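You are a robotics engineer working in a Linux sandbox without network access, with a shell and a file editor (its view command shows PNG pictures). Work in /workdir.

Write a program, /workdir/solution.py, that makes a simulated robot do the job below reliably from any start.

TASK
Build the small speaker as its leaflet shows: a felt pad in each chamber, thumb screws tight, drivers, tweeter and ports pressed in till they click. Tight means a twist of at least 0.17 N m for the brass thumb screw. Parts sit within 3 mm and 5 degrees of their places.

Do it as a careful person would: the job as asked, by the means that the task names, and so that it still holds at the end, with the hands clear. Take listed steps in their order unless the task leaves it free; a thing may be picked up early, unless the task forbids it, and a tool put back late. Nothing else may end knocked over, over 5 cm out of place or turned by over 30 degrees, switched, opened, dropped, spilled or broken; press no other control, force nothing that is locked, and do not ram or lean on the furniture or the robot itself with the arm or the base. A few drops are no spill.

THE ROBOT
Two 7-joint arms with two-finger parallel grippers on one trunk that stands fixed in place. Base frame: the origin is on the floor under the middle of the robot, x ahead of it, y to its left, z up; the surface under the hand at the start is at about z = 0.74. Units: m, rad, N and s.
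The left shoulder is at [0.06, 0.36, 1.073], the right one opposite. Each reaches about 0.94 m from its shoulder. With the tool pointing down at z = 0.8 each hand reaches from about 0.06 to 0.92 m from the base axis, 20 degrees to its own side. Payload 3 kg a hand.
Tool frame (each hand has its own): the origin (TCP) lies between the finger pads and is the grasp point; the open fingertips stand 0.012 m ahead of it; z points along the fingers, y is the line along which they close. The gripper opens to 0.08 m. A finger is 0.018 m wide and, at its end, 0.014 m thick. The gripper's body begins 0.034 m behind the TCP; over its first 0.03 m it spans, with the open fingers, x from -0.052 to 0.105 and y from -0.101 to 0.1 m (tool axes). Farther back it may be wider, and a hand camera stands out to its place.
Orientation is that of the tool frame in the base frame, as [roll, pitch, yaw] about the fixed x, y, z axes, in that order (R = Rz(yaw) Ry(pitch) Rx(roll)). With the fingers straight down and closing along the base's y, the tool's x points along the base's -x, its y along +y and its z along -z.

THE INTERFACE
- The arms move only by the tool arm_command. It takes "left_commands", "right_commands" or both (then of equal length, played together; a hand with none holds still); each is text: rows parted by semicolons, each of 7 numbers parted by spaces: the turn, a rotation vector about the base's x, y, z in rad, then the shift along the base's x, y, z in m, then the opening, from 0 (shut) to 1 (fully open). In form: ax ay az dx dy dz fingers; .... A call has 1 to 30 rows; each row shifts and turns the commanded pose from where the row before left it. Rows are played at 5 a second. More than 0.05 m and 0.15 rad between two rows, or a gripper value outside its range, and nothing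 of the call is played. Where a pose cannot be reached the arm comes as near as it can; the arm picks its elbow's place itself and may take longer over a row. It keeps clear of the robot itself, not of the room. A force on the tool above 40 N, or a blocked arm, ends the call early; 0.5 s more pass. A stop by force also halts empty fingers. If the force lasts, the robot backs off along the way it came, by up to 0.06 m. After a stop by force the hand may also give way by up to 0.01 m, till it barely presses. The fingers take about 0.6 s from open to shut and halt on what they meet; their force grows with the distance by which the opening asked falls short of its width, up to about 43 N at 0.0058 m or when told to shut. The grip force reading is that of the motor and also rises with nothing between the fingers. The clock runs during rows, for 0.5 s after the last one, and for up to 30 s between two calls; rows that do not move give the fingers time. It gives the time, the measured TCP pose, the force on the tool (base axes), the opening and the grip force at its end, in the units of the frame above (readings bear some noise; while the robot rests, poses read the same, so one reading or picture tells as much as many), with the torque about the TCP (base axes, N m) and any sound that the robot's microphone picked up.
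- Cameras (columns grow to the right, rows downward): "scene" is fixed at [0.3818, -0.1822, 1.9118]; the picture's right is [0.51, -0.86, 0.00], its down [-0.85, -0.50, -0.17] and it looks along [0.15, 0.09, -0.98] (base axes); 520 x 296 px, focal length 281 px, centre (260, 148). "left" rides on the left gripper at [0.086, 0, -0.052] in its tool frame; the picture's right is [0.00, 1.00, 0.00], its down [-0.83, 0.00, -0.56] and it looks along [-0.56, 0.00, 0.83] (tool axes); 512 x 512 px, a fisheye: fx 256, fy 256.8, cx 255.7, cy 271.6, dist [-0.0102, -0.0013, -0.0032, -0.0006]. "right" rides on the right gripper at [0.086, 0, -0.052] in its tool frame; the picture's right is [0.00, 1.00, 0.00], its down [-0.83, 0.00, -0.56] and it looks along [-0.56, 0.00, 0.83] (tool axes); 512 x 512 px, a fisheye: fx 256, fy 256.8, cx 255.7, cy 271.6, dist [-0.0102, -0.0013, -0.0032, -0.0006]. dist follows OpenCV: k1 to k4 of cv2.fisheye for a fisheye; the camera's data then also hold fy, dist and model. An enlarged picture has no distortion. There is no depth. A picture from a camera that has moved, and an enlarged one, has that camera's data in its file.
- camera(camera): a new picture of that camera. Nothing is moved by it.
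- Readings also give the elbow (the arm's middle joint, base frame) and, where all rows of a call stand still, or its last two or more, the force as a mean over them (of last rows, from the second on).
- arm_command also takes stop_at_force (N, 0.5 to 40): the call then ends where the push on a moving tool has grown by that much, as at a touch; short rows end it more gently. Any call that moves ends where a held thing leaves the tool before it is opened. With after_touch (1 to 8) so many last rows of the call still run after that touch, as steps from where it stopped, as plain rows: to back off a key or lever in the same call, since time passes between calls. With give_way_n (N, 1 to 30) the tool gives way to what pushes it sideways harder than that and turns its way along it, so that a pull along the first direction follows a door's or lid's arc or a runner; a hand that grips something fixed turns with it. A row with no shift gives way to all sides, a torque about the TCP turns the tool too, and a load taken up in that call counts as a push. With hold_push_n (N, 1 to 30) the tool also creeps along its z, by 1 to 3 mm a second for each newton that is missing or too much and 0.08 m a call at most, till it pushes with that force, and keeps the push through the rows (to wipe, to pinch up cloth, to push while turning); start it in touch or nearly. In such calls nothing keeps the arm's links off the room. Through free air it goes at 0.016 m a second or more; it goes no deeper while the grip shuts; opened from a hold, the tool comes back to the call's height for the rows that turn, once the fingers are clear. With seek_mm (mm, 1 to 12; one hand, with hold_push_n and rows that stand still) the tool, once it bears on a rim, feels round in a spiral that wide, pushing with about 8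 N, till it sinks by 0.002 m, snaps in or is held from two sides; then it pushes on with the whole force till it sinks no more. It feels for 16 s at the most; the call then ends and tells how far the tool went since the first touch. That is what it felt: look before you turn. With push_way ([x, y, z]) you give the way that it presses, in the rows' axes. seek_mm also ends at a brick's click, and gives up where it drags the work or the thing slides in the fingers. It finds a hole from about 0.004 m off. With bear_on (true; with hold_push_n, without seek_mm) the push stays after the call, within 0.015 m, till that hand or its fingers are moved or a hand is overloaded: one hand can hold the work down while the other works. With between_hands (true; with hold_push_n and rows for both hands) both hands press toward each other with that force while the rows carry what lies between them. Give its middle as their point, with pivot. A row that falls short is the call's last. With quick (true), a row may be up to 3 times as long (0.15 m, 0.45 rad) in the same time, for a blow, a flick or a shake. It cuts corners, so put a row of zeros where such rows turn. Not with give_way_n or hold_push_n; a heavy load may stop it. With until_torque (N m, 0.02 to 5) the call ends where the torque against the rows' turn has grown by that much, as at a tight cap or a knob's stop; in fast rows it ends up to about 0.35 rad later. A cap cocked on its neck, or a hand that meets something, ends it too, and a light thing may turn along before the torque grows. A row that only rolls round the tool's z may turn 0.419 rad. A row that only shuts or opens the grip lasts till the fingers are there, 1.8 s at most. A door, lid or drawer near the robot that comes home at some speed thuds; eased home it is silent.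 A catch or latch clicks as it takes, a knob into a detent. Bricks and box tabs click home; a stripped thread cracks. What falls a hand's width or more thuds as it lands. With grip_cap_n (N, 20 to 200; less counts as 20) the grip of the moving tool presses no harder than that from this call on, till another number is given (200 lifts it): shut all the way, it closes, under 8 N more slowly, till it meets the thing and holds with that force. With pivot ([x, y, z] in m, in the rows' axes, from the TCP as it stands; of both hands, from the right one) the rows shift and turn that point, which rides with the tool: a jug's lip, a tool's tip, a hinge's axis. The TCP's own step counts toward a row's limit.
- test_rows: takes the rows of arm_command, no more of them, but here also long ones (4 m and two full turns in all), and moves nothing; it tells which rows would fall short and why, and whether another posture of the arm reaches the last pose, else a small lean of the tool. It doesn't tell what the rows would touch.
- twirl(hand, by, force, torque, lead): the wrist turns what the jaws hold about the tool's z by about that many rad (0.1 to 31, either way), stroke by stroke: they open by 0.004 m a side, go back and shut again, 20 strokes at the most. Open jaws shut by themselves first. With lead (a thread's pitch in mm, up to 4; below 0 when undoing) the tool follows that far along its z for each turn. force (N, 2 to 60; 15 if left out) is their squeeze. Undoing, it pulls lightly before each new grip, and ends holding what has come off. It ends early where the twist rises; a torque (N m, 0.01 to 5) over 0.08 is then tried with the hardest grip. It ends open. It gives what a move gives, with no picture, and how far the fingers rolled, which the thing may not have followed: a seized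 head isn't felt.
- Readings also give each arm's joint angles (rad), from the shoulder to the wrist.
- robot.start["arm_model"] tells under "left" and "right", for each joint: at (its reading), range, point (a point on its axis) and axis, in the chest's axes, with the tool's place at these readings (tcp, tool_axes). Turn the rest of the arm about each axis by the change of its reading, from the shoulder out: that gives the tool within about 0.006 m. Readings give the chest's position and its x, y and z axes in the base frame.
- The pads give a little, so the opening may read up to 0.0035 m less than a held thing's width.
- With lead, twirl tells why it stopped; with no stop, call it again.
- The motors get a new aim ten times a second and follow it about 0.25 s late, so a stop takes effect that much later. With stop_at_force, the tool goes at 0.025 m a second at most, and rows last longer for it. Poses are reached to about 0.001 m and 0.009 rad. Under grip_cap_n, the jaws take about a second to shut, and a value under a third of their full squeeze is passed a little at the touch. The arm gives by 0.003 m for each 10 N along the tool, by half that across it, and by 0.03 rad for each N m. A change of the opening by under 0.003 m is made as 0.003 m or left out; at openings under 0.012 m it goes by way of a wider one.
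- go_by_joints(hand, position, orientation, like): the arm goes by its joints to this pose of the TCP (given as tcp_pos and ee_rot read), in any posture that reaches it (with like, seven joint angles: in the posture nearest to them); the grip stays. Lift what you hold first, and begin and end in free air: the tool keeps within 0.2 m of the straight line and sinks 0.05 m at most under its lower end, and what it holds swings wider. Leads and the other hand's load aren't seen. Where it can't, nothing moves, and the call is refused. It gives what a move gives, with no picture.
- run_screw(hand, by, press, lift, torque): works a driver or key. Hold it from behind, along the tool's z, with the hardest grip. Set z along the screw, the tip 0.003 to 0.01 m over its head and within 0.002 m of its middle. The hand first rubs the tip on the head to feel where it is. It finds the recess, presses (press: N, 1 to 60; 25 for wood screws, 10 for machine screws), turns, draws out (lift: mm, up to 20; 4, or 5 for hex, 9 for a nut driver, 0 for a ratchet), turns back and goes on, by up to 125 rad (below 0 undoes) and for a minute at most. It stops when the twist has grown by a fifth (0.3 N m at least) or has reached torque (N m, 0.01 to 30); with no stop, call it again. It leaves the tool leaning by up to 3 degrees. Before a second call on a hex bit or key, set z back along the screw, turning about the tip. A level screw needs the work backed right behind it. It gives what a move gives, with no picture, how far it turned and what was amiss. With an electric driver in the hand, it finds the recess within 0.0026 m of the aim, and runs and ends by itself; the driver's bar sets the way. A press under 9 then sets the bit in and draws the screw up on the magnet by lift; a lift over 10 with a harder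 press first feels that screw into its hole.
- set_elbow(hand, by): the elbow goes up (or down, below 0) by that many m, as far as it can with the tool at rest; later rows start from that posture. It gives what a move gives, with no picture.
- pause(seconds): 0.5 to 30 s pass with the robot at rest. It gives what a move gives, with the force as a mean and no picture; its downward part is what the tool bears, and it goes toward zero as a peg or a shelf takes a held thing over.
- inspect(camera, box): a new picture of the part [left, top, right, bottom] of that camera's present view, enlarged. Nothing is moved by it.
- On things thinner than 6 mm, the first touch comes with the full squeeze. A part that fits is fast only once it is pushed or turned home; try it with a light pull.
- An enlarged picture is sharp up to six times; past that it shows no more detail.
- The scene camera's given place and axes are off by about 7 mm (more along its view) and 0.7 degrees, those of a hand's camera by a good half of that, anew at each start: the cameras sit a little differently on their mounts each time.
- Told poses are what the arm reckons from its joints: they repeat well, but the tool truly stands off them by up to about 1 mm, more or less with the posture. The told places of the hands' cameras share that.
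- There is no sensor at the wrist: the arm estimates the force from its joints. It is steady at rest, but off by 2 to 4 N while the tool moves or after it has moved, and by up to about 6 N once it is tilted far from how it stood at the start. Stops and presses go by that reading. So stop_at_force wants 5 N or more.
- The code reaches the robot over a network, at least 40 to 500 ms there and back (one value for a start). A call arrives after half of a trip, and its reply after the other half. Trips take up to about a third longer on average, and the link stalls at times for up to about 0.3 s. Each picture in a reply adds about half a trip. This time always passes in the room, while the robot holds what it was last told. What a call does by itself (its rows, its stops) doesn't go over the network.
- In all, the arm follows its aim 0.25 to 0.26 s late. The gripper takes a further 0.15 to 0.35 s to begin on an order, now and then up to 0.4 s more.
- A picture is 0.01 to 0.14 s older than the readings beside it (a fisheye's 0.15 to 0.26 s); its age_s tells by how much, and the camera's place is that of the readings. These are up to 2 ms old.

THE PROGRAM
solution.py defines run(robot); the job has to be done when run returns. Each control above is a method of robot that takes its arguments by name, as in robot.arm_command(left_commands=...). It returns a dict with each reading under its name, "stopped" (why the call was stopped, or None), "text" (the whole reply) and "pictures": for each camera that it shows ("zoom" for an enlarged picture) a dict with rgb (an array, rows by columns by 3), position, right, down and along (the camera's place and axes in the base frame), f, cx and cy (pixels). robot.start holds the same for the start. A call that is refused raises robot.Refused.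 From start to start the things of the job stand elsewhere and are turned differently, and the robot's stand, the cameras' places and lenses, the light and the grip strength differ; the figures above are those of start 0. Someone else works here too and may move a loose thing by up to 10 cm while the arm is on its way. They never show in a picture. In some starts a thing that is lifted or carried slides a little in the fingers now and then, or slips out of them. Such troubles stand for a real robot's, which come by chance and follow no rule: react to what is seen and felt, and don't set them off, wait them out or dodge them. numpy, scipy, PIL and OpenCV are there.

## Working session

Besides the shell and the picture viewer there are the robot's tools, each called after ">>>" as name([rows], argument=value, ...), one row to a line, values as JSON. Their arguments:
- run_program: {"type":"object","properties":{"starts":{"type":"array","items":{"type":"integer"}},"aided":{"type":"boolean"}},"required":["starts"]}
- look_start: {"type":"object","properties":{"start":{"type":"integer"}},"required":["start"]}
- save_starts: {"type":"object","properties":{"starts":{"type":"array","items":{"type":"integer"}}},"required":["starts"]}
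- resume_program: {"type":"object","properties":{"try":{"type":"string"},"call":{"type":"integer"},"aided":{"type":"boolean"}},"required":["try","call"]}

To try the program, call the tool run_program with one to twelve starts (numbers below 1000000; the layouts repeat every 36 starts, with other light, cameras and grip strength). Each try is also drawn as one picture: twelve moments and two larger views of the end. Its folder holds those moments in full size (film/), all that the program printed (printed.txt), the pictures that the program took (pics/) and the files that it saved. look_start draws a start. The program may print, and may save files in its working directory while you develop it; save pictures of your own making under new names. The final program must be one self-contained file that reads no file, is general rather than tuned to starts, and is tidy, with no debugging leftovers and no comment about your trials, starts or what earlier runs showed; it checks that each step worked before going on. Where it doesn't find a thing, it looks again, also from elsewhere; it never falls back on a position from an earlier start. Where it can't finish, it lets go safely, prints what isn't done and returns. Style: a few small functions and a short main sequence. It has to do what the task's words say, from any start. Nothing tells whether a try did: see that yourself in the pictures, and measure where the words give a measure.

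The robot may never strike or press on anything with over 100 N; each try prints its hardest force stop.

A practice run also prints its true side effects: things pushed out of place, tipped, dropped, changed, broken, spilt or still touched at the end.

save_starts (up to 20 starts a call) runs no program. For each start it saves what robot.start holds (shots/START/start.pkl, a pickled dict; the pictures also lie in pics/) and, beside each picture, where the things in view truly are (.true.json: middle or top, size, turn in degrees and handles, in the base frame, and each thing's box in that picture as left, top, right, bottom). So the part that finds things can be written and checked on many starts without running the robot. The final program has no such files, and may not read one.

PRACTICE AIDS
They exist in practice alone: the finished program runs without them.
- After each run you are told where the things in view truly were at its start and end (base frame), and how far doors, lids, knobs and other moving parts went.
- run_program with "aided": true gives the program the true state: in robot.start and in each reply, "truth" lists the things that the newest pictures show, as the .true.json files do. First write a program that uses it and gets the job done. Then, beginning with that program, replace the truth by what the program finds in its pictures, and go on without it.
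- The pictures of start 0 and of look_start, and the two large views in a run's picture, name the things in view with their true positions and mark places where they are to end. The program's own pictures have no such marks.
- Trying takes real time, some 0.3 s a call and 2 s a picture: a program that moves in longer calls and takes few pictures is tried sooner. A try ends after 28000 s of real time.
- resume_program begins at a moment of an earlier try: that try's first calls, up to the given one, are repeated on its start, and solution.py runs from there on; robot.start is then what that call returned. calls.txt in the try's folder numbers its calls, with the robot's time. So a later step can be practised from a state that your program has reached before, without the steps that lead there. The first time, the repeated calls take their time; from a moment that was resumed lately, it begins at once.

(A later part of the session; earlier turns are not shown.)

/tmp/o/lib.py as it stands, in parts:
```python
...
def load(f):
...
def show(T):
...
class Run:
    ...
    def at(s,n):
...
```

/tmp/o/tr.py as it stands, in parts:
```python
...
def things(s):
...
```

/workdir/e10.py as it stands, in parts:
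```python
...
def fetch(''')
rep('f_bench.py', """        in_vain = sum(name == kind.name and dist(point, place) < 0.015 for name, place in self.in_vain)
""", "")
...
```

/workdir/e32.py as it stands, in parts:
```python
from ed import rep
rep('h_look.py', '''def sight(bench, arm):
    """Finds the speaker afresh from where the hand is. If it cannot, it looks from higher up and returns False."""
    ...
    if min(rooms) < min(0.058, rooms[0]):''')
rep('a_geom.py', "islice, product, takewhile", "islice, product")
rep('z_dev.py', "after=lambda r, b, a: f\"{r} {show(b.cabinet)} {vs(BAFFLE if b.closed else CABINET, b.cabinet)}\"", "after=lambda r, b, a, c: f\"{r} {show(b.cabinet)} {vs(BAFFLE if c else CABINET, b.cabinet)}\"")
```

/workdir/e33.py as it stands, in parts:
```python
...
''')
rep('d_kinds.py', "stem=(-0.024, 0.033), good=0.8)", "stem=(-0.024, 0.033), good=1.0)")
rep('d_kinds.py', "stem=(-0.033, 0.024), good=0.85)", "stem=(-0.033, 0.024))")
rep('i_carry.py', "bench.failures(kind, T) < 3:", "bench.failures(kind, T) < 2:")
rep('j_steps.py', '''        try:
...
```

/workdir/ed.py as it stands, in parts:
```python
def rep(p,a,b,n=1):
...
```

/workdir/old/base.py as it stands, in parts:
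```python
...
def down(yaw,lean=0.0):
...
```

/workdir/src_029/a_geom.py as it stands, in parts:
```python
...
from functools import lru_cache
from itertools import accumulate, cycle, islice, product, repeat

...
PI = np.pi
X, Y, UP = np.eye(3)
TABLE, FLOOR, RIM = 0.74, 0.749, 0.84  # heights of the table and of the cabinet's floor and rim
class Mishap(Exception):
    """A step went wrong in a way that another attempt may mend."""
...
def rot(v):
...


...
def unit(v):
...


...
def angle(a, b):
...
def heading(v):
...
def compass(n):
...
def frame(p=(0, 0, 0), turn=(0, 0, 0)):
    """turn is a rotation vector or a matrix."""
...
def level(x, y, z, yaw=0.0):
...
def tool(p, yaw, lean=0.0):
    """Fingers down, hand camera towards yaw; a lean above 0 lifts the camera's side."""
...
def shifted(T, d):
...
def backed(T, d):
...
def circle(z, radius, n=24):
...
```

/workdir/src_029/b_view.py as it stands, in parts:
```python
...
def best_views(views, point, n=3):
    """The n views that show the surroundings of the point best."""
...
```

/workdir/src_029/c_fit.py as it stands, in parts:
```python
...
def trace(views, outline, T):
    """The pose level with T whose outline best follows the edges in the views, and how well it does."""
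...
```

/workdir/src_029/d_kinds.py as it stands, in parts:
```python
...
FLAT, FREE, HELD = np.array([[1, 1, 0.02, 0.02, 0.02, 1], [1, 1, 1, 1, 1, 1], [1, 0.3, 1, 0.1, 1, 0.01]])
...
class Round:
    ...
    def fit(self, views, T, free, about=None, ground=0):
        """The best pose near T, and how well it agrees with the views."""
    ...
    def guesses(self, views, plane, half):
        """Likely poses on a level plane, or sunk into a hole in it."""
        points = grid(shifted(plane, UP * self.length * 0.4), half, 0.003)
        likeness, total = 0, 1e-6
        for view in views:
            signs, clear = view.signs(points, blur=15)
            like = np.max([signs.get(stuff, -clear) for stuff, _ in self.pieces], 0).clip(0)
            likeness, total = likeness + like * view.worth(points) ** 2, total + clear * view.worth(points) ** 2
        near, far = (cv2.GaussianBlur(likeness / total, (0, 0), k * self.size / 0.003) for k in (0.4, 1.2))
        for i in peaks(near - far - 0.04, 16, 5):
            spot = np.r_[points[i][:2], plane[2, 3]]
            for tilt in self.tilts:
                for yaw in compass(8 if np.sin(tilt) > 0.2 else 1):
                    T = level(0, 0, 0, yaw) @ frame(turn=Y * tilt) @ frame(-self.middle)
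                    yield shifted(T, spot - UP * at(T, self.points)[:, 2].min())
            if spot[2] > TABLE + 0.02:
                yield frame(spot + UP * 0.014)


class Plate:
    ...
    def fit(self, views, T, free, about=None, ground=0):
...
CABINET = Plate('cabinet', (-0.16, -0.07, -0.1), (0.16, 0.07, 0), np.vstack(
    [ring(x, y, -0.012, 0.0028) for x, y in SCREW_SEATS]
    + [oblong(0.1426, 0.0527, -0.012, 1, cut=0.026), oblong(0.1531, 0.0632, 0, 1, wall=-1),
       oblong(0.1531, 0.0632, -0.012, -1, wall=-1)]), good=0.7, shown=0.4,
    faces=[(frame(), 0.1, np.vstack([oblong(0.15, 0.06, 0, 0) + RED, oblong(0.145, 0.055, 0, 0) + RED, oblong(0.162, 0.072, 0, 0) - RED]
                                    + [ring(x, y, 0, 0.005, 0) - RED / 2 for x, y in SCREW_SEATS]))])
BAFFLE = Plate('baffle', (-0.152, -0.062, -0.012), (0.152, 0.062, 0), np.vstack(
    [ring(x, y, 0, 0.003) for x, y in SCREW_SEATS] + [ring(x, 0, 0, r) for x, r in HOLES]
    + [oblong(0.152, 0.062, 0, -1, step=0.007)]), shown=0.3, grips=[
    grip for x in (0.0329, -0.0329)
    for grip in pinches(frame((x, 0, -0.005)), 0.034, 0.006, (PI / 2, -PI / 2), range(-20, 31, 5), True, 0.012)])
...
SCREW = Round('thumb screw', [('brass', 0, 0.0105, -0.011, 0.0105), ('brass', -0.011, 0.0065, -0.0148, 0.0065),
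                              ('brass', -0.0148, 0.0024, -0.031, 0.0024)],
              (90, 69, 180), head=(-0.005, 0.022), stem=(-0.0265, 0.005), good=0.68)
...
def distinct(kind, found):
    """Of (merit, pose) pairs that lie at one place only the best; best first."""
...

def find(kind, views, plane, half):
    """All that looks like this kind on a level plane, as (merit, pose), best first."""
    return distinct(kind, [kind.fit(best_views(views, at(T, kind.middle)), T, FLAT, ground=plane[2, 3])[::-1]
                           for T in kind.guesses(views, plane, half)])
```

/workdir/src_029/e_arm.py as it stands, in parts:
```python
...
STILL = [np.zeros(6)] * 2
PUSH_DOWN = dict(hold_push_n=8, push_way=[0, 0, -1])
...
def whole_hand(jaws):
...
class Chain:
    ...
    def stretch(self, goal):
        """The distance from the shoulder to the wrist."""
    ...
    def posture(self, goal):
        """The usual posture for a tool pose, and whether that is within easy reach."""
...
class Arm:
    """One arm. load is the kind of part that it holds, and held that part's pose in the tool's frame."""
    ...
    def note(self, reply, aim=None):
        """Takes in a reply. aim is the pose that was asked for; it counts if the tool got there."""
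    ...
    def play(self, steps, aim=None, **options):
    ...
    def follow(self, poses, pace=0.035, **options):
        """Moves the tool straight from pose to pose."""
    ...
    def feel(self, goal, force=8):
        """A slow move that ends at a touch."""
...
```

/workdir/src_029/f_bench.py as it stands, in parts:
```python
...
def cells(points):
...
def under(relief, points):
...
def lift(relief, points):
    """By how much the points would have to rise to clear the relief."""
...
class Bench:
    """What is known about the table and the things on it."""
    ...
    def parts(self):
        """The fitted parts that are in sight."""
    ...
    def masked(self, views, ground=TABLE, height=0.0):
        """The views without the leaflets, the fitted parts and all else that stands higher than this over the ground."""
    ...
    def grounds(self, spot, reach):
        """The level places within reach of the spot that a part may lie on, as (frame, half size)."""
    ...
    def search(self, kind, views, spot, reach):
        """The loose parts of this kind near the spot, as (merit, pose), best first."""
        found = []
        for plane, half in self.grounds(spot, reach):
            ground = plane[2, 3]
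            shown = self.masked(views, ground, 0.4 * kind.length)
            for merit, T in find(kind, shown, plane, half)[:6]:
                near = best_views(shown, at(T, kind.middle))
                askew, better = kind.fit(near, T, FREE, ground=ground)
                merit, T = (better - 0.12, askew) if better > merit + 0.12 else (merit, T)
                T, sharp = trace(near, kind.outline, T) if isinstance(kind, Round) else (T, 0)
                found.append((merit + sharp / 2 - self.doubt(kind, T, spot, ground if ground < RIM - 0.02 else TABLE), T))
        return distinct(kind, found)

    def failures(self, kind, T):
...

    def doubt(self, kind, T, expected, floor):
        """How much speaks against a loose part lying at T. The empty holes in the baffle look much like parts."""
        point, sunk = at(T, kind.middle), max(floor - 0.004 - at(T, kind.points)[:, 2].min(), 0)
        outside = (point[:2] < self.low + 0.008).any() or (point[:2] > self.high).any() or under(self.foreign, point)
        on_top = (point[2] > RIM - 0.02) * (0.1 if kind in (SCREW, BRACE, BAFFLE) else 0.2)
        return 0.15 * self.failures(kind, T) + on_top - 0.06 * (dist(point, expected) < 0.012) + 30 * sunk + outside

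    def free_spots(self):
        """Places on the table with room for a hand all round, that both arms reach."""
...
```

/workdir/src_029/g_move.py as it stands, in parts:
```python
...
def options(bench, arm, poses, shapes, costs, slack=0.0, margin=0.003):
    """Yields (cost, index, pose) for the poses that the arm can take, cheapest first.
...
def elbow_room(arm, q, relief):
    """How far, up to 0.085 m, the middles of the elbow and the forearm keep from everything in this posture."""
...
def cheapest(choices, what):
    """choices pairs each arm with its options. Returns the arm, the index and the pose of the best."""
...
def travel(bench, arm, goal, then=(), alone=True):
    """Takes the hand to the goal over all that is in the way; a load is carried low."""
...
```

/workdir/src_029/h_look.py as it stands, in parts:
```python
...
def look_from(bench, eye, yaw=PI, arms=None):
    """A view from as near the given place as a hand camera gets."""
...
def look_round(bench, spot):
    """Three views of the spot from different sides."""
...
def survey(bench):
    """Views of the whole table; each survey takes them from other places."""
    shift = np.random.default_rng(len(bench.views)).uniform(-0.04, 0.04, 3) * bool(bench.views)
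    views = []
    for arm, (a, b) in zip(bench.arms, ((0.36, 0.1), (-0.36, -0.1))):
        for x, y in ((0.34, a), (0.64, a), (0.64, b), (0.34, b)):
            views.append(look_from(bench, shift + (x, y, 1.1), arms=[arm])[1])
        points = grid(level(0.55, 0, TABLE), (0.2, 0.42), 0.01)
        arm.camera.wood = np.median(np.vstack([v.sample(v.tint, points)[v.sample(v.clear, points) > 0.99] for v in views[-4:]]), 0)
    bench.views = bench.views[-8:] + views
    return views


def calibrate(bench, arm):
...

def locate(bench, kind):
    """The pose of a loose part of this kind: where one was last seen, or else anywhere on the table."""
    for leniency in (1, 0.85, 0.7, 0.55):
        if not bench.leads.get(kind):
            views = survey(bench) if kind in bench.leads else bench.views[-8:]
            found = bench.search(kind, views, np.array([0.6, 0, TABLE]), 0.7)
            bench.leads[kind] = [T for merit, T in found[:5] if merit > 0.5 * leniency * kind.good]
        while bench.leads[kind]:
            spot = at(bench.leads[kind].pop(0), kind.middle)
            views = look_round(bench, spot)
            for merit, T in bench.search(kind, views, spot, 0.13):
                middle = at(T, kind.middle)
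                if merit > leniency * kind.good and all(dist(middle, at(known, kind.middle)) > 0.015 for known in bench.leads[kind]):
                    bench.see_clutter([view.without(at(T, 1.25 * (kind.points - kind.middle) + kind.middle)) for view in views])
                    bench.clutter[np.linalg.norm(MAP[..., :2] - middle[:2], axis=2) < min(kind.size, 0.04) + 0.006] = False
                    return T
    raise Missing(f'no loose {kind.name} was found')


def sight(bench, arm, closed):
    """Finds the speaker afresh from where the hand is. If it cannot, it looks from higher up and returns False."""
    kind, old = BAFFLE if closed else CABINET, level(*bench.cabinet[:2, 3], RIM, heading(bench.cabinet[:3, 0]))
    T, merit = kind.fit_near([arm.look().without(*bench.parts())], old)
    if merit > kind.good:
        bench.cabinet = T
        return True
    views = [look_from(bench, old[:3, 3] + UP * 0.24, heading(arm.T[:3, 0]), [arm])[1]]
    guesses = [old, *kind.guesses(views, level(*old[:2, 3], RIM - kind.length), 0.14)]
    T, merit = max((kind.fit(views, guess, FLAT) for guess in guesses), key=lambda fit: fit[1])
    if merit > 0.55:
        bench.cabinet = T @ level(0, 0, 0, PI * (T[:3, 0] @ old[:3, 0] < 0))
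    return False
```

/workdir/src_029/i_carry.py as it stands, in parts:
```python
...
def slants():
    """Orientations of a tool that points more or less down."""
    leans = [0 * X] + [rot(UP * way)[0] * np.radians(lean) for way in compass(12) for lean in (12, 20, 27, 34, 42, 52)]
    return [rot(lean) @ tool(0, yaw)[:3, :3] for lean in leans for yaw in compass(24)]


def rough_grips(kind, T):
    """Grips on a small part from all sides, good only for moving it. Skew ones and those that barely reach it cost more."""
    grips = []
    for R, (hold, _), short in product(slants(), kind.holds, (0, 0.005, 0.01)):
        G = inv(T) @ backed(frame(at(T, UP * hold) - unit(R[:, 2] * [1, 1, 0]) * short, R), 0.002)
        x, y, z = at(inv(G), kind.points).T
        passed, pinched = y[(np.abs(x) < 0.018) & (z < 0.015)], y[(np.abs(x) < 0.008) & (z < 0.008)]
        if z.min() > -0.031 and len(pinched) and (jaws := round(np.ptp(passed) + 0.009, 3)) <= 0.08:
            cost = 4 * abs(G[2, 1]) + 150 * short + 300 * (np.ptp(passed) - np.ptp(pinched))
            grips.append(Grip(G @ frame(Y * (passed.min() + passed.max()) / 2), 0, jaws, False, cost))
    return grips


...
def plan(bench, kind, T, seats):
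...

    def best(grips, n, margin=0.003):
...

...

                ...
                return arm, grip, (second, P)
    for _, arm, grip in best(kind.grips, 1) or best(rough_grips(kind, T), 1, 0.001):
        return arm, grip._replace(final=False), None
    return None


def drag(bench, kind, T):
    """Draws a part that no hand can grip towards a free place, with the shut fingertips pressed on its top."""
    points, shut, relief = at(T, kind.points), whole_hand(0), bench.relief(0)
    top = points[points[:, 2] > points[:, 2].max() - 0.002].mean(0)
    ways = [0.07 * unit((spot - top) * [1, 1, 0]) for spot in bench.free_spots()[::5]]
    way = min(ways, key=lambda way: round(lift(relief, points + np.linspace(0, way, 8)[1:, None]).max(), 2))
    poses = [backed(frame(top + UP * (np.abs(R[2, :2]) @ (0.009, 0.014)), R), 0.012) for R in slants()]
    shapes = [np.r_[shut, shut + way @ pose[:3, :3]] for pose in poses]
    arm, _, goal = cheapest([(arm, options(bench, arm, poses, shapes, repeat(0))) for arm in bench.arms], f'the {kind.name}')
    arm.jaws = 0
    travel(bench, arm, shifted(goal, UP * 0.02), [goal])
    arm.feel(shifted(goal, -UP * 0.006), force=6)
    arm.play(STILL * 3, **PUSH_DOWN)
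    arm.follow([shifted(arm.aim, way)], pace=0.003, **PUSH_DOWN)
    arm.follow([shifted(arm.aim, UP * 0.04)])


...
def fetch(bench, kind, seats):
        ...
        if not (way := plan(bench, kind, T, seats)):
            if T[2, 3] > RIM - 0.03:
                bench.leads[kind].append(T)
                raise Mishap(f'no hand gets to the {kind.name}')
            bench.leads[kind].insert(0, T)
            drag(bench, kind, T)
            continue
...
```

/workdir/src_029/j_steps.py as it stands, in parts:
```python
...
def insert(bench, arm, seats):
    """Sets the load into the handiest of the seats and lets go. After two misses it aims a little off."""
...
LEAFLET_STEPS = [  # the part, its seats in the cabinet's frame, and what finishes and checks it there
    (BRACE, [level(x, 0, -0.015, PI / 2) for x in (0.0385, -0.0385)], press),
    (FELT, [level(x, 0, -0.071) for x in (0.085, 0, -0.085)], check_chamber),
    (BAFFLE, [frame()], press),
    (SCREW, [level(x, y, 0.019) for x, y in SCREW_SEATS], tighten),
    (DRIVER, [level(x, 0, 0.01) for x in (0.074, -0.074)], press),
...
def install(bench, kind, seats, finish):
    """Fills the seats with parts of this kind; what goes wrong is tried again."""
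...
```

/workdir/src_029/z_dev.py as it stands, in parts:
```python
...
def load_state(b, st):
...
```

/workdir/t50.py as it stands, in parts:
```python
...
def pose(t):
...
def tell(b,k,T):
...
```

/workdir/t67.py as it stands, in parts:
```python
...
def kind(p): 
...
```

View /workdir/runs/029_start20/film.png

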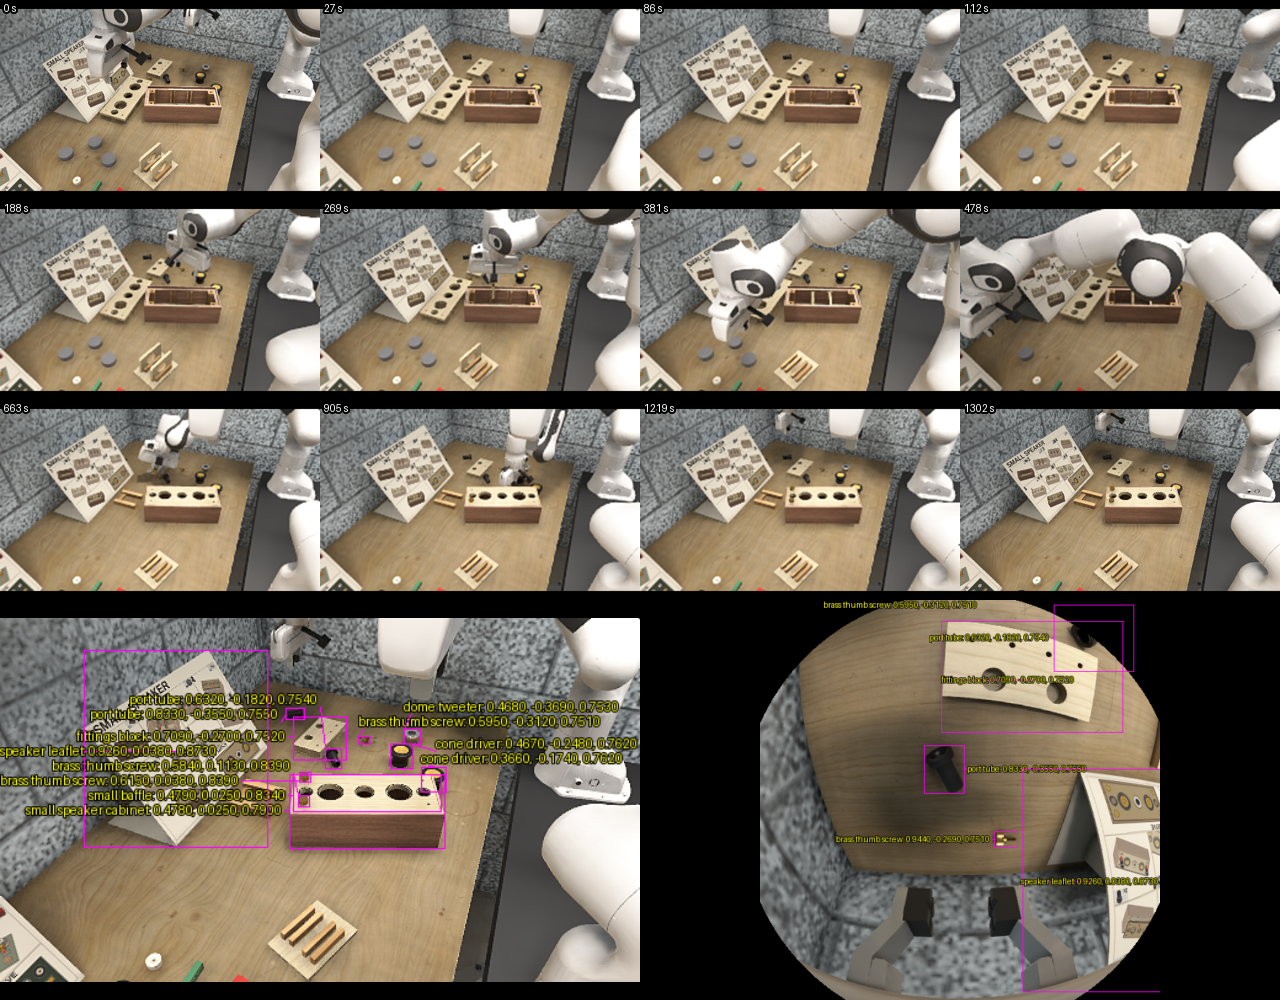

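```bash
cd /workdir; cat > t94.py <<'E'
from lib import *
from collections import Counter
r=Run(29,20); b=r.at(9999); kind=SCREW
T=level(0.9438,-0.285,0.7505,-PI/2)@frame(turn=Y*PI/2)
print(show(T))
arm=b.arms[1]
points, shut, relief = at(T, kind.points), whole_hand(0), b.relief(0)
top = points[points[:, 2] > points[:, 2].max() - 0.002].mean(0); print(top)
ways = [0.07 * unit((spot - top) * [1, 1, 0]) for spot in b.free_spots()[::5]]
way = min(ways, key=lambda way: round(lift(relief, points + np.linspace(0, way, 8)[1:, None]).max(), 2)); print(way)
tight=b.relief(0.003); C=Counter()
for R in slants():
    P=backed(frame(top + UP * (np.abs(R[2, :2]) @ (0.009, 0.014)), R), 0.012)
    ln=round(np.degrees(angle(P[:3,2],-UP)))
    if arm.chain.stretch(P)>=0.718: continue
    st=round(arm.chain.stretch(P),3)
    l0=lift(tight,at(P,shut)); l1=lift(tight,at(P,shut)+way)
    q,easy=arm.chain.posture(P); q2,e2=arm.chain.posture(backed(P,0.05))
    C[ln,round(np.degrees(heading(P[:3,2]))),st,l0<-0.0015,l1<-0.0015,easy,round(elbow_room(arm,q,tight),3),e2,round(elbow_room(arm,q2,tight),3)]+=1
for k,v in sorted(C.items()): print([float(x) for x in k],v)
im=((b.relief(0)-TABLE)/0.12*255).clip(0,255).astype(np.uint8)
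cv2.circle(im,tuple(cells(top).tolist()),4,255)
Image.fromarray(im).save('m.png')
E
python3 t94.py
```

```text
[ 0.9438 -0.285   0.7505] yaw -90.00 z [ 0. -1.  0.]
[ 0.9438 -0.2795  0.7603]
[-0.0326  0.062  -0.    ]
[34.0, 0.0, 0.713, 0.0, 0.0, 0.0, 0.085, 0.0, 0.085] 4
[34.0, 0.0, 0.713, 0.0, 0.0, 1.0, 0.085, 1.0, 0.085] 12
[34.0, 0.0, 0.713, 1.0, 0.0, 0.0, 0.085, 0.0, 0.085] 1
[34.0, 0.0, 0.713, 1.0, 0.0, 1.0, 0.085, 1.0, 0.085] 1
[34.0, 0.0, 0.714, 0.0, 0.0, 1.0, 0.085, 1.0, 0.085] 6
[42.0, 0.0, 0.704, 0.0, 0.0, 0.0, 0.085, 0.0, 0.085] 4
[42.0, 0.0, 0.704, 0.0, 0.0, 1.0, 0.085, 1.0, 0.085] 13
[42.0, 0.0, 0.704, 1.0, 0.0, 0.0, 0.085, 0.0, 0.085] 1
[42.0, 0.0, 0.705, 0.0, 0.0, 1.0, 0.085, 1.0, 0.085] 6
[42.0, 30.0, 0.71, 0.0, 0.0, 0.0, 0.085, 0.0, 0.085] 1
[42.0, 30.0, 0.71, 0.0, 0.0, 1.0, 0.085, 0.0, 0.085] 1
[42.0, 30.0, 0.71, 0.0, 0.0, 1.0, 0.085, 1.0, 0.085] 12
[42.0, 30.0, 0.71, 1.0, 0.0, 0.0, 0.085, 0.0, 0.085] 1
[42.0, 30.0, 0.71, 1.0, 0.0, 1.0, 0.085, 1.0, 0.085] 3
[42.0, 30.0, 0.711, 0.0, 0.0, 0.0, 0.085, 0.0, 0.085] 2
[42.0, 30.0, 0.711, 0.0, 0.0, 1.0, 0.085, 1.0, 0.085] 3
[42.0, 30.0, 0.711, 1.0, 0.0, 0.0, 0.085, 0.0, 0.085] 1
[52.0, -30.0, 0.71, 0.0, 0.0, 0.0, 0.08, 0.0, 0.085] 3
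[52.0, -30.0, 0.71, 0.0, 0.0, 1.0, 0.08, 1.0, 0.085] 9
[52.0, -30.0, 0.711, 0.0, 0.0, 0.0, 0.075, 0.0, 0.085] 2
[52.0, -30.0, 0.711, 0.0, 0.0, 1.0, 0.075, 1.0, 0.085] 7
[52.0, -30.0, 0.711, 0.0, 0.0, 1.0, 0.08, 1.0, 0.085] 1
[52.0, -30.0, 0.712, 0.0, 0.0, 1.0, 0.07, 1.0, 0.085] 1
[52.0, -30.0, 0.712, 0.0, 0.0, 1.0, 0.075, 1.0, 0.085] 1
[52.0, 0.0, 0.701, 0.0, 0.0, 0.0, 0.055, 0.0, 0.085] 2
[52.0, 0.0, 0.701, 0.0, 0.0, 0.0, 0.065, 0.0, 0.085] 2
[52.0, 0.0, 0.701, 0.0, 0.0, 0.0, 0.065, 1.0, 0.085] 1
[52.0, 0.0, 0.701, 0.0, 0.0, 1.0, 0.055, 1.0, 0.085] 3
[52.0, 0.0, 0.701, 0.0, 0.0, 1.0, 0.06, 1.0, 0.085] 7
[52.0, 0.0, 0.701, 0.0, 0.0, 1.0, 0.065, 1.0, 0.085] 3
[52.0, 0.0, 0.702, 0.0, 0.0, 1.0, 0.05, 1.0, 0.085] 1
[52.0, 0.0, 0.702, 0.0, 0.0, 1.0, 0.055, 1.0, 0.085] 1
[52.0, 0.0, 0.702, 0.0, 0.0, 1.0, 0.06, 1.0, 0.085] 2
[52.0, 0.0, 0.703, 0.0, 0.0, 1.0, 0.05, 1.0, 0.085] 1
[52.0, 0.0, 0.703, 0.0, 0.0, 1.0, 0.055, 1.0, 0.085] 1
[52.0, 30.0, 0.703, 0.0, 0.0, 0.0, 0.085, 0.0, 0.085] 3
[52.0, 30.0, 0.703, 0.0, 0.0, 1.0, 0.085, 0.0, 0.085] 1
[52.0, 30.0, 0.703, 0.0, 0.0, 1.0, 0.085, 1.0, 0.085] 12
[52.0, 30.0, 0.704, 0.0, 0.0, 0.0, 0.085, 0.0, 0.085] 1
[52.0, 30.0, 0.704, 0.0, 0.0, 1.0, 0.085, 1.0, 0.085] 5
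[52.0, 30.0, 0.705, 0.0, 0.0, 0.0, 0.085, 1.0, 0.085] 1
[52.0, 30.0, 0.705, 0.0, 0.0, 1.0, 0.085, 1.0, 0.085] 1
```

```bash
cd /workdir; cat tr.py; python3 - <<'E'
from tr import things
for s in range(18):
    print(s,[(t['name'][-9:],t['centre'],t['tilt']) for t in things(s) if (('screw' in t['name'] or 'port' in t['name']) and (t['tilt']<60 or t['tilt']>110 or t['centre'][2]>0.757)) and t['centre'][1]<0.4])
E
grep -h "^< locate" runs/029_start*/log.txt | awk '{print $NF, $(NF-0)}' | sort | uniq -c | sort -k1 -n -r | head -20; cat t85.py
```

```text
import glob,json,numpy as np
def things(s):
    T={}
    for f in glob.glob(f'/workdir/shots/{s}/pics/*.true.json'):
        d=json.load(open(f)); d=d if isinstance(d,list) else d.get('things',d)
        for t in d: T[t['name'],tuple(t['centre'])]=t
    return list(T.values())
if __name__=='__main__':
  for s in range(18):
    T=things(s); out=[]
    for t in T:
        if any(k in t['name'] for k in('thumb screw','port tube','cone driver','tweeter','felt','small baffle')):
            c=np.array(t['centre']); r=min(np.hypot(c[0]-.06,c[1]-y) for y in(.36,-.36))
            if r>0.77: out.append(f"{t['name'].split()[-1] if 'felt' not in t['name'] else 'felt'} r{r:.3f} {c[:2]}")
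    print(s,[(t['name'][:9],t['centre'][:2]) for t in T if t['name'] in('small baffle','speaker leaflet')],'; '.join(out))
  print(sorted({t['name'] for s in range(18) for t in things(s)}))
0 []
1 []
2 []
3 []
4 []
5 []
6 []
7 [('umb screw', [0.739, -0.225, 0.764], 2)]
8 []
9 []
10 []
11 []
12 []
13 []
14 []
15 []
16 []
17 []
    109 0 0
     71 90 90
     30 83 83
     10 69 69
      6 180 180
      1 76 76
      1 49 49
      1 118 118
      1 1 1
import re,glob,sys,numpy as np
out={}
for f in sorted(glob.glob(f'runs/{sys.argv[1]}_start*/log.txt')):
    s=f.split('start')[1].split('/')[0]; last=None
    for l in open(f):
        if m:=re.match(r'< search \S+ ([a-z ]+?) (-?\d\.\d\d .*)',l): last=(m[1],[(float(a),np.array(p.split(),float)) for a,p in re.findall(r'(-?\d\.\d\d) \[(.*?)\]',m[2])])
        if m:=re.match(r'< locate \S+ \[(.*?)\] yaw \S+ tilt (\d+)(?: \[err \[(.*?)\])?',l):
            p=np.array(m[1].split(),float); merit=min(last[1],key=lambda x:np.linalg.norm(x[1]-p))[0]; e=np.linalg.norm(np.array(m[3].split(),float)) if m[3] else 0
            out.setdefault(last[0],[]).append((merit,e,s,m[2]))
for k,v in out.items():
    g=sorted(x[0] for x in v if x[1]<8); print(k,len(v),'true low',g[:6],'median',np.median(g),'FALSE',[(x[0],x[2],x[3]) for x in v if x[1]>=8], 'err90',np.percentile([x[1] for x in v if x[1]<8],[50,90,100]).round(1))
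```

```bash
cd /workdir; cat > e1.py <<'E'
from ed import rep
rep('d_kinds.py', """            if spot[2] > TABLE + 0.02:
                yield frame(spot + UP * 0.014)
""", """            if spot[2] > TABLE + 0.02:
                yield from (frame(spot + UP * proud) for proud in (0.014, 0.01))
""")
rep('d_kinds.py', """def find(kind, views, plane, half):
    \"\"\"All that looks like this kind on a level plane, as (merit, pose), best first.\"\"\"
    return distinct(kind, [kind.fit(best_views(views, at(T, kind.middle)), T, FLAT, ground=plane[2, 3])[::-1]
                           for T in kind.guesses(views, plane, half)])
""", """def find(kind, views, plane, half, handicap=lambda T: 0):
    \"\"\"All that looks like this kind on a level plane, as (merit, pose), best first.\"\"\"
    fits = [kind.fit(best_views(views, at(T, kind.middle)), T, FLAT, ground=plane[2, 3]) for T in kind.guesses(views, plane, half)]
    return distinct(kind, [(merit - handicap(T), T) for T, merit in fits])
""")
rep('f_bench.py', """        found = []
        for plane, half in self.grounds(spot, reach):
            ground = plane[2, 3]
            shown = self.masked(views, ground, 0.4 * kind.length)
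            for merit, T in find(kind, shown, plane, half)[:6]:
                near = best_views(shown, at(T, kind.middle))
                askew, better = kind.fit(near, T, FREE, ground=ground)
                merit, T = (better - 0.12, askew) if better > merit + 0.12 else (merit, T)
                T, sharp = trace(near, kind.outline, T) if isinstance(kind, Round) else (T, 0)
                found.append((merit + sharp / 2 - self.doubt(kind, T, spot, ground if ground < RIM - 0.02 else TABLE), T))
        return distinct(kind, found)
""", """        found, handicap = [], lambda T: 0.15 * self.failures(kind, T)
        for plane, half in self.grounds(spot, reach):
            ground = plane[2, 3]
            shown = self.masked(views, ground, 0.4 * kind.length)
            for merit, T in find(kind, shown, plane, half, handicap)[:6]:
                near = best_views(shown, at(T, kind.middle))
                askew, better = kind.fit(near, T, FREE, ground=ground)
                merit, T = max((merit, T), (better - 0.12 - handicap(askew), askew), key=lambda fit: fit[0])
                T, sharp = trace(near, kind.outline, T) if isinstance(kind, Round) else (T, 0)
                found.append((merit + sharp / 2 - self.doubt(kind, T, spot, ground), T))
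        return distinct(kind, found)
""")
rep('f_bench.py', """    def doubt(self, kind, T, expected, floor):
        \"\"\"How much speaks against a loose part lying at T. The empty holes in the baffle look much like parts.\"\"\"
        point, sunk = at(T, kind.middle), max(floor - 0.004 - at(T, kind.points)[:, 2].min(), 0)
""", """    def doubt(self, kind, T, expected, ground):
        \"\"\"How much speaks against a loose part lying at T. The empty holes in the baffle look much like parts.\"\"\"
        floor = TABLE if ground > RIM - 0.02 or (kind is SCREW and T[2, 2] > 0.9) else ground  # it may stand in a hole
        point, sunk = at(T, kind.middle), max(floor - 0.004 - at(T, kind.points)[:, 2].min(), 0)
""")
rep('f_bench.py', "        return 0.15 * self.failures(kind, T) + on_top - 0.06", "        return on_top - 0.06")
rep('h_look.py', """            views = survey(bench) if kind in bench.leads else bench.views[-8:]
            found =""", """            views = bench.views[-8:]
            if kind in bench.leads:
                find_speaker(bench, views := survey(bench), bench.closed)
            found =""")
rep('h_look.py', """            views = look_round(bench, spot)
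            for merit""", """            views = look_round(bench, spot)
            if spot[2] > RIM - 0.03:
                find_speaker(bench, views, bench.closed)
            for merit""")
rep('h_look.py', """def locate(bench, kind):""", """def find_speaker(bench, views, closed):
    \"\"\"Finds the speaker in the views, in case it has been moved.\"\"\"
    kind, old = BAFFLE if closed else CABINET, level(*bench.cabinet[:2, 3], RIM, heading(bench.cabinet[:3, 0]))
    views = best_views(views, old[:3, 3])
    guesses = [old, *kind.guesses(views, level(*old[:2, 3], RIM - kind.length), 0.14)] if views else [old]
    T, merit = max((kind.fit(views, guess, FLAT) for guess in guesses), key=lambda fit: fit[1])
    if merit > 0.55:
        bench.cabinet = T @ level(0, 0, 0, PI * (T[:3, 0] @ old[:3, 0] < 0))


def locate(bench, kind):""")
rep('h_look.py', """    views = [look_from(bench, old[:3, 3] + UP * 0.24, heading(arm.T[:3, 0]), [arm])[1]]
    guesses = [old, *kind.guesses(views, level(*old[:2, 3], RIM - kind.length), 0.14)]
    T, merit = max((kind.fit(views, guess, FLAT) for guess in guesses), key=lambda fit: fit[1])
    if merit > 0.55:
        bench.cabinet = T @ level(0, 0, 0, PI * (T[:3, 0] @ old[:3, 0] < 0))
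    return False
""", """    find_speaker(bench, [look_from(bench, old[:3, 3] + UP * 0.24, heading(arm.T[:3, 0]), [arm])[1]], closed)
    return False
""")
rep('i_carry.py', """    \"\"\"Orientations of a tool that points more or less down.\"\"\"
    leans = [0 * X] + [rot(UP * way)[0] * np.radians(lean) for way in compass(12) for lean in (12, 20, 27, 34, 42, 52)]
    return [rot(lean) @ tool(0, yaw)[:3, :3] for lean in leans for yaw in compass(24)]
""", """    \"\"\"Orientations of a tool that points more or less down, with its jaws nearly level.\"\"\"
    leans = np.radians([-46, -40, -33, -25, -14, 0, 14, 25, 33, 40, 46, 52])
    return [rot(UP * yaw) @ rot(X * side) @ tool(0, 0, lean)[:3, :3]
            for yaw, lean, side in product(compass(36), leans, (0, 0.17, -0.17, 0.33, -0.33))]
""")
rep('i_carry.py', """    \"\"\"Draws a part that no hand can grip towards a free place, with the shut fingertips pressed on its top.\"\"\"
    points, shut, relief = at(T, kind.points), whole_hand(0), bench.relief(0)
    top = points[points[:, 2] > points[:, 2].max() - 0.002].mean(0)
    ways = [0.07 * unit((spot - top) * [1, 1, 0]) for spot in bench.free_spots()[::5]]
    way = min(ways, key=lambda way: round(lift(relief, points + np.linspace(0, way, 8)[1:, None]).max(), 2))
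    poses = [backed(frame(top + UP * (np.abs(R[2, :2]) @ (0.009, 0.014)), R), 0.012) for R in slants()]
    shapes = [np.r_[shut, shut + way @ pose[:3, :3]] for pose in poses]
    arm, _, goal = cheapest([(arm, options(bench, arm, poses, shapes, repeat(0))) for arm in bench.arms], f'the {kind.name}')
    arm.jaws = 0
    travel(bench, arm, shifted(goal, UP * 0.02), [goal])
    arm.feel(shifted(goal, -UP * 0.006), force=6)
    arm.play(STILL * 3, **PUSH_DOWN)
    arm.follow([shifted(arm.aim, way)], pace=0.003, **PUSH_DOWN)
""", """    \"\"\"Draws a part that no hand can grip inward, with the shut fingertips pressed on its top, if can be on the far side.\"\"\"
    points, shut, relief = at(T, kind.points), whole_hand(0), bench.relief(0)
    top = points[points[:, 2] > points[:, 2].max() - 0.002].mean(0)
    ways, poses, costs = [], [], []
    for turn in (0, 0.4, -0.4, 0.8, -0.8):
        way = 0.06 * rot(UP * turn) @ unit(((0.54, 0, 0) - top) * [1, 1, 0])
        blocked = max(lift(relief, points + np.linspace(0, way, 8)[1:, None]).max(), 0)
        for R, beyond in product(slants(), (0.004, 0)):
            lowest = np.r_[np.clip(-5 * R[2, :2], -1, 1) * (0.009, 0.014), 0.012]
            ways.append(way)
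            poses.append(frame(top - beyond * unit(way) - R @ lowest, R))
            costs.append(abs(turn) + 100 * blocked - 300 * beyond)
    swept = lambda: (np.r_[shut, shut + way @ pose[:3, :3]] for way, pose in zip(ways, poses))
    arm, i, goal = cheapest([(arm, options(bench, arm, poses, swept(), costs)) for arm in bench.arms], f'the {kind.name}')
    arm.jaws = 0
    travel(bench, arm, shifted(goal, UP * 0.02), [goal])
    arm.feel(shifted(goal, -UP * 0.006), force=6)
    arm.play(STILL * 3, **PUSH_DOWN)
    arm.follow([shifted(arm.aim, ways[i])], pace=0.003, **PUSH_DOWN)
""")
rep('i_carry.py', """            if T[2, 3] > RIM - 0.03:
                bench.leads[kind].append(T)
                raise Mishap(f'no hand gets to the {kind.name}')
            bench.leads[kind].insert(0, T)
            drag""", """            bench.leads[kind].append(T)
            if T[2, 3] > RIM - 0.03:
                raise Mishap(f'no hand gets to the {kind.name}')
            drag""")
rep('a_geom.py', "islice, product, repeat", "islice, product")
E
python3 e1.py; grep -n "repeat(" src/[a-w]*.py | grep -v np.repeat
cat > t94.py <<'E'
from lib import *
import t50
r=Run(29,20); b=r.at(9999); kind=SCREW
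for x in (0.9438,0.949,0.954):
  for yaw in (-90,0,180,45):
    T=level(x,-0.28,0.7505,np.radians(yaw))@frame(turn=Y*PI/2)@frame(UP*0.005)
    print(x,yaw,t50.tell(b,SCREW,T),flush=True)
E
python3 t94.py
```

```text
0.9438 -90 NONE
0.9438 0 r rough lean25 w0.708 jaws0.014 mid[-17, 0, 14] 3s
0.9438 180 r rough lean40 w0.714 jaws0.03 mid[9, 0, 15] 3s
0.9438 45 r rough lean33 w0.711 jaws0.04 mid[4, 3, 10] 3s
0.949 -90 NONE
0.949 0 r rough lean25 w0.713 jaws0.014 mid[-17, 0, 14] 3s
0.949 180 r rough lean40 w0.714 jaws0.03 mid[13, 0, 19] 3s
0.949 45 r rough lean33 w0.716 jaws0.04 mid[4, 3, 10] 3s
0.954 -90 NONE
0.954 0 r rough lean33 w0.705 jaws0.014 mid[15, 0, 17] 3s
0.954 180 NONE
0.954 45 r rough lean40 w0.713 jaws0.04 mid[3, 3, 10] 3s
```

```bash
cd /workdir; cat > t94.py <<'E'
from lib import *
from collections import Counter
r=Run(29,20); b=r.at(9999); kind=SCREW
T=level(0.9438,-0.285,0.7505,-PI/2)@frame(turn=Y*PI/2)
arm=b.arms[1]; tight=b.relief(0.001); C=Counter(); best=[]
for g in rough_grips(kind,T):
    P=T@g.G; st=arm.chain.stretch(P)
    if st<0.722:
        pts=at(P,whole_hand(g.jaws)); L=under(tight,pts)-pts[:,2]; k=L.argmax()
        best.append((round(L.max(),4),round(st,3),round(np.degrees(angle(P[:3,2],-UP))),round(np.degrees(heading(P[:3,2]))),g.jaws,pts[k].round(3),whole_hand(g.jaws)[k].round(3)))
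for x in sorted(best,key=lambda x:x[0])[:14]: print(*x)
class Stop(Exception): pass
def travel(b,arm,goal,then): print('drag',arm.side,show(goal),arm.chain.stretch(then[0]),np.degrees(angle(goal[:3,2],-UP))); raise Stop
import lib; lib.travel=travel
for x in (0.9438,0.95,0.955,0.96):
  t0=time.time()
  try: drag(b,kind,shifted(T,X*(x-0.9438)))
  except (Stop,Mishap) as e: print(x,e,time.time()-t0)
E
python3 t94.py
```

```text
0.0028 0.722 33 20 0.043 [ 0.942 -0.295  0.737] [-0.009  0.022  0.012]
0.0028 0.717 33 20 0.043 [ 0.937 -0.296  0.737] [-0.009  0.022  0.012]
0.0028 0.721 33 30 0.042 [ 0.94  -0.298  0.737] [-0.009  0.021  0.012]
0.0029 0.719 40 20 0.043 [ 0.948 -0.292  0.737] [-0.009  0.022  0.012]
0.0029 0.715 40 20 0.043 [ 0.943 -0.294  0.737] [-0.009  0.022  0.012]
0.0029 0.71 40 20 0.043 [ 0.938 -0.296  0.737] [-0.009  0.022  0.012]
0.0029 0.721 40 20 0.043 [ 0.95  -0.292  0.737] [-0.009  0.022  0.012]
0.0029 0.717 40 20 0.043 [ 0.945 -0.293  0.737] [-0.009  0.022  0.012]
0.0029 0.721 40 20 0.043 [ 0.95  -0.292  0.737] [-0.009  0.022  0.012]
0.0029 0.717 40 20 0.043 [ 0.945 -0.293  0.737] [-0.009  0.022  0.012]
0.0055 0.722 40 30 0.042 [ 0.833 -0.349  0.774] [-0.084  0.011 -0.1  ]
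0.0055 0.718 40 30 0.042 [ 0.829 -0.351  0.774] [-0.084  0.011 -0.1  ]
0.0055 0.713 40 30 0.042 [ 0.825 -0.354  0.774] [-0.084  0.011 -0.1  ]
0.0065 0.718 34 25 0.042 [ 0.936 -0.305  0.733] [-0.009  0.035  0.012]
0.9438 no hand gets to the thumb screw 3.1345596313476562
0.95 no hand gets to the thumb screw 2.7186272144317627
0.955 no hand gets to the thumb screw 2.5493686199188232
0.96 no hand gets to the thumb screw 2.5008084774017334
```

```bash
cd /workdir; cat > t94.py <<'E'
from lib import *
from collections import Counter
r=Run(29,20); b=r.at(9999); kind=SCREW
T=level(0.9438,-0.285,0.7505,-PI/2)@frame(turn=Y*PI/2)
arm=b.arms[1]; tight=b.relief(0.001); C=Counter(); best=[]
print(arm.chain.low,arm.chain.high)
for g in rough_grips(kind,T):
    P=T@g.G; st=arm.chain.stretch(P)
    if st<0.718:
        pts=at(P,whole_hand(g.jaws)); L=under(tight,pts)-pts[:,2]; k=L.argmax()
        if L.max()<0.006:
            P=shifted(P,UP*0.004); q,e=arm.chain.posture(P)
            print(round(L.max(),4),round(st,3),round(np.degrees(angle(P[:3,2],-UP))),round(np.degrees(heading(P[:3,2]))),round(np.degrees(heading(P[:3,0]))),P[2,0].round(2),q,e,elbow_room(arm,q,tight))
import lib
def reaches(arm,T,relief,back):
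    q,e=arm.chain.posture(T); print('R',show(T),q,e,elbow_room(arm,q,relief)); return False
lib.reaches=reaches
try: drag(b,kind,T)
except Mishap as e: print(e)
E
python3 t94.py | head -50
```

```text
[-2.7423 -1.6079 -2.7423  0.65   -2.7423 -0.456  -3.2477] [2.7423 1.6079 2.7423 2.9169 2.7423 3.0041 1.6769]
0.0028 0.717 33 20 20 0.54 [ 0.054   1.475   0.0863  0.6589  0.1838  0.4632 -3.5943] False 0.085
0.0029 0.715 40 20 20 0.64 [ 0.0358  1.4758  0.1504  0.7175  0.2537  0.2949 -3.7101] False 0.085
0.0029 0.71 40 20 20 0.64 [ 0.0262  1.431   0.1594  0.8028  0.2702  0.2558 -3.7349] False 0.085
0.0029 0.717 40 20 20 0.64 [ 0.0406  1.5036  0.1466  0.6652  0.2434  0.3187 -3.6961] False 0.085
0.0029 0.717 40 20 20 0.64 [ 0.0402  1.5013  0.1468  0.6695  0.2442  0.3168 -3.6972] False 0.085
0.0055 0.718 40 30 30 0.64 [0.0203 1.5073 0.1659 0.65   0.4285 0.4311 2.2586] False 0.085
0.0055 0.713 40 30 30 0.64 [0.0175 1.4538 0.1568 0.7214 0.4843 0.3942 2.2097] False 0.085
R [ 0.9404 -0.275   0.7769] yaw 20.06 z [ 0.564  0.461 -0.685] [-0.0262  1.4993  0.2586  0.65    0.6122  0.5     2.1381] False 0.085
R [ 0.9399 -0.2712  0.7771] yaw 11.92 z [ 0.56   0.342 -0.755] [ 0.0085  1.4758  0.2019  0.65    0.4031  0.4446 -3.7783] False 0.085
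R [ 0.9372 -0.2728  0.7769] yaw 20.06 z [ 0.564  0.461 -0.685] [-0.02    1.4647  0.2371  0.6595  0.6679  0.4797  2.1037] False 0.085
no hand gets to the thumb screw
```

```bash
cd /workdir; cat > e1.py <<'E'
from ed import rep
rep('i_carry.py', """def rough_grips(kind, T):
    \"\"\"Grips on a small part from all sides, good only for moving it. Skew ones and those that barely reach it cost more.\"\"\"
""", """def rough_grips(kind, T, aside):
    \"\"\"Grips on a small part from all sides, good only for moving it; the jaws draw it in from so far aside.

    Skew ones and those that barely reach it cost more.\"\"\"
""")
rep('i_carry.py', "(jaws := round(np.ptp(passed) + 0.009, 3)) <= 0.08", "(jaws := round(np.ptp(passed) + 0.009 + 2 * abs(aside), 3)) <= 0.08")
rep('i_carry.py', "G @ frame(Y * (passed.min() + passed.max()) / 2)", "G @ frame(Y * ((passed.min() + passed.max()) / 2 + aside))")
rep('i_carry.py', """    for _, arm, grip in best(kind.grips, 1) or best(rough_grips(kind, T), 1, 0.001):
""", """    rough = lambda aside: best(rough_grips(kind, T, aside), 1, 0.001)
    for _, arm, grip in best(kind.grips, 1) or rough(0) or rough(0.012) or rough(-0.012):
""")
E
python3 e1.py
cat > t94.py <<'E'
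from lib import *
import t50
r=Run(29,20); b=r.at(9999); kind=SCREW
rel=b.relief(0)
for x in (0.84,0.86,0.88,0.9,0.92,0.94):
    ys=np.arange(-0.25,0,0.002); h=under(rel,np.c_[0*ys+x,ys,0*ys]); k=(h>0.745).argmax(); print(x,ys[k].round(3),h[k+2])
for x in (0.9438,0.949,0.954):
  for yaw in (-90,90):
    T=level(x,-0.28,0.7505,np.radians(yaw))@frame(turn=Y*PI/2)@frame(UP*0.005)
    print(x,yaw,t50.tell(b,SCREW,T),flush=True)
E
python3 t94.py
```

```text
0.84 -0.176 0.7646
0.86 -0.176 0.8015
0.88 -0.176 0.8425
0.9 -0.176 0.904
0.92 -0.176 0.945
0.94 -0.176 0.986
0.9438 -90 r rough lean40 w0.714 jaws0.064 mid[1, -12, 9] 5s
0.9438 90 r rough lean40 w0.713 jaws0.04 mid[1, 0, 9] 3s
0.949 -90 r rough lean40 w0.714 jaws0.064 mid[5, -12, 12] 6s
0.949 90 r rough lean40 w0.713 jaws0.04 mid[5, 0, 12] 3s
0.954 -90 NONE
0.954 90 NONE
```

```bash
cd /workdir; cat src/zz_late.py src/zz_felt.py build.sh; grep -n "=====" runs/029_start20/log.txt | sed -n 7,11p; cat > mkres.sh <<'E'
#!/bin/sh
# mkres.sh RUN START CALL [nsteps]: dev build that goes on from the saved state
cat > src/zz_res.py <<X
def dev_run(robot):
    st = pickle.load(open('/workdir/runs/$1_start$2/state_$3.pkl', 'rb'))
    now = robot.start; robot.start = st['start']
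    bench = Bench([Arm(robot, 'left'), Arm(robot, 'right')])
    load_state(bench, st)
    for a in bench.arms: a.note(robot.pause(seconds=0.5)); a.jaws = float(a.opening)
    n = ${4:-9}
    for kind, seats, finish in LEAFLET_STEPS:
        left = [s for s in seats if not any(k is kind and np.allclose(s, o) for k, o in bench.fitted)]
        if left and n:
            n -= 1
            if kind not in bench.leads and not bench.views: survey(bench)
            install(bench, kind, left, finish)
    print('done')
X
./build.sh dev res
E
chmod +x mkres.sh
```

```text
def dev_run(robot):
    del LEAFLET_STEPS[:2]
    real_run(robot)
def dev_run(robot):
    bench = Bench([Arm(robot, 'left'), Arm(robot, 'right')])
    load_state(bench, pickle.load(open('/workdir/runs/015_start12/state_35.pkl', 'rb')))
    for p, ws in (((0.391, 0.268, 0.76), (0.046, 0.04, 0.034)), ((0.678, 0.282, 0.76), (None,))):
        T = frame(p); bench.clutter[np.linalg.norm(MAP[..., :2] - T[:2, 3], axis=2) < 0.04] = False
        arm, grip, _ = plan(bench, FELT, T, LEAFLET_STEPS[1][1])
        for w in ws:
            arm.jaws = grip.jaws
            travel(bench, arm, backed(T @ grip.G, 0.03)); arm.feel(T @ grip.G)
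            if w: arm.set_jaws(w)
            else:
                arm.jaws = 0; arm.play(STILL * 3, arm.aim, grip_cap_n=20)
            arm.play(STILL, arm.aim)
            arm.follow([shifted(arm.aim, UP * 0.04)]); arm.zoom(FELT, shifted(T, UP * 0.04))
            arm.follow([shifted(arm.aim, -UP * 0.039)]); arm.set_jaws(0.074); arm.follow([shifted(arm.aim, UP * 0.04)]); arm.zoom(FELT, T)
#!/bin/sh
# build.sh [dev [extra]]
cd /workdir
if [ "$1" = dev ]; then cat src/[a-w]_*.py src/z_dev.py ${2:+src/zz_$2.py} > solution.py; else cat src/[a-w]_*.py > solution.py; fi
python3 -c "import ast;ast.parse(open('solution.py').read())" && wc -l solution.py
294:> fetch ===== thumb screw (4 to go) after call 199
365:> fetch ===== thumb screw (3 to go) after call 246
453:> fetch ===== thumb screw (2 to go) after call 307
469:> fetch ===== thumb screw (2 to go) after call 316
483:> fetch ===== thumb screw (2 to go) after call 323
```

```bash
cd /workdir; ./mkres.sh 029 20 307 1
```

```text
1849 solution.py
```

>>> resume_program(try="029_start20", call=307)

```text
start 20: the program ran to its end; ended at 1726 s after 105 calls; force stops 1, the hardest at 40 N; side effects: none; picture: runs/030_start20/film.png
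truly, at the start (base frame, m): small speaker cabinet middle [0.482, 0.022, 0.79], turned 21.0 degrees; window brace middle [0.439, 0.351, 0.787], turned -110.0 degrees; window brace middle [0.488, 0.334, 0.787], turned -110.0 degrees; felt pad middle [0.732, 0.331, 0.75], turned 177.0 degrees; felt pad middle [0.638, 0.379, 0.75], turned 42.0 degrees; felt pad middle [0.801, 0.42, 0.75], turned 155.0 degrees; small baffle middle [0.742, 0.042, 0.768], turned -89.0 degrees; brass thumb screw middle [0.595, -0.312, 0.751], turned -12.0 degrees; brass thumb screw middle [0.724, -0.148, 0.751], turned -18.0 degrees; brass thumb screw middle [0.477, -0.159, 0.751], turned 166.0 degrees; brass thumb screw middle [0.944, -0.269, 0.751], turned 88.0 degrees; cone driver middle [0.366, -0.174, 0.762], turned 2.0 degrees; cone driver middle [0.467, -0.248, 0.762], turned -112.0 degrees; dome tweeter middle [0.468, -0.369, 0.753], turned -86.0 degrees; port tube middle [0.632, -0.182, 0.754], turned -166.0 degrees; port tube middle [0.833, -0.355, 0.755], turned 22.0 degrees
truly, at the end (base frame, m): small speaker cabinet middle [0.474, 0.033, 0.79], turned 20.0 degrees; window brace middle [0.509, 0.046, 0.787], turned 109.0 degrees; window brace middle [0.438, 0.02, 0.787], turned 109.0 degrees; felt pad middle [0.475, 0.035, 0.759], turned 5.0 degrees; felt pad middle [0.395, 0.004, 0.759], turned 23.0 degrees; small baffle middle [0.474, 0.032, 0.834], turned 20.0 degrees; brass thumb screw middle [0.337, 0.027, 0.839], turned -78.0 degrees; brass thumb screw middle [0.583, 0.115, 0.839], turned 130.0 degrees; brass thumb screw middle [0.611, 0.038, 0.839], turned 122.0 degrees; brass thumb screw middle [0.364, -0.05, 0.839], turned -33.0 degrees; cone driver middle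 [0.366, -0.174, 0.762], turned 2.0 degrees; cone driver middle [0.467, -0.248, 0.762], turned -112.0 degrees; dome tweeter middle [0.468, -0.369, 0.753], turned -86.0 degrees; port tube middle [0.632, -0.182, 0.754], turned -166.0 degrees; port tube middle [0.833, -0.355, 0.755], turned 22.0 degrees; brace rack middle [0.461, 0.343, 0.753], turned -109.0 degrees
done
```

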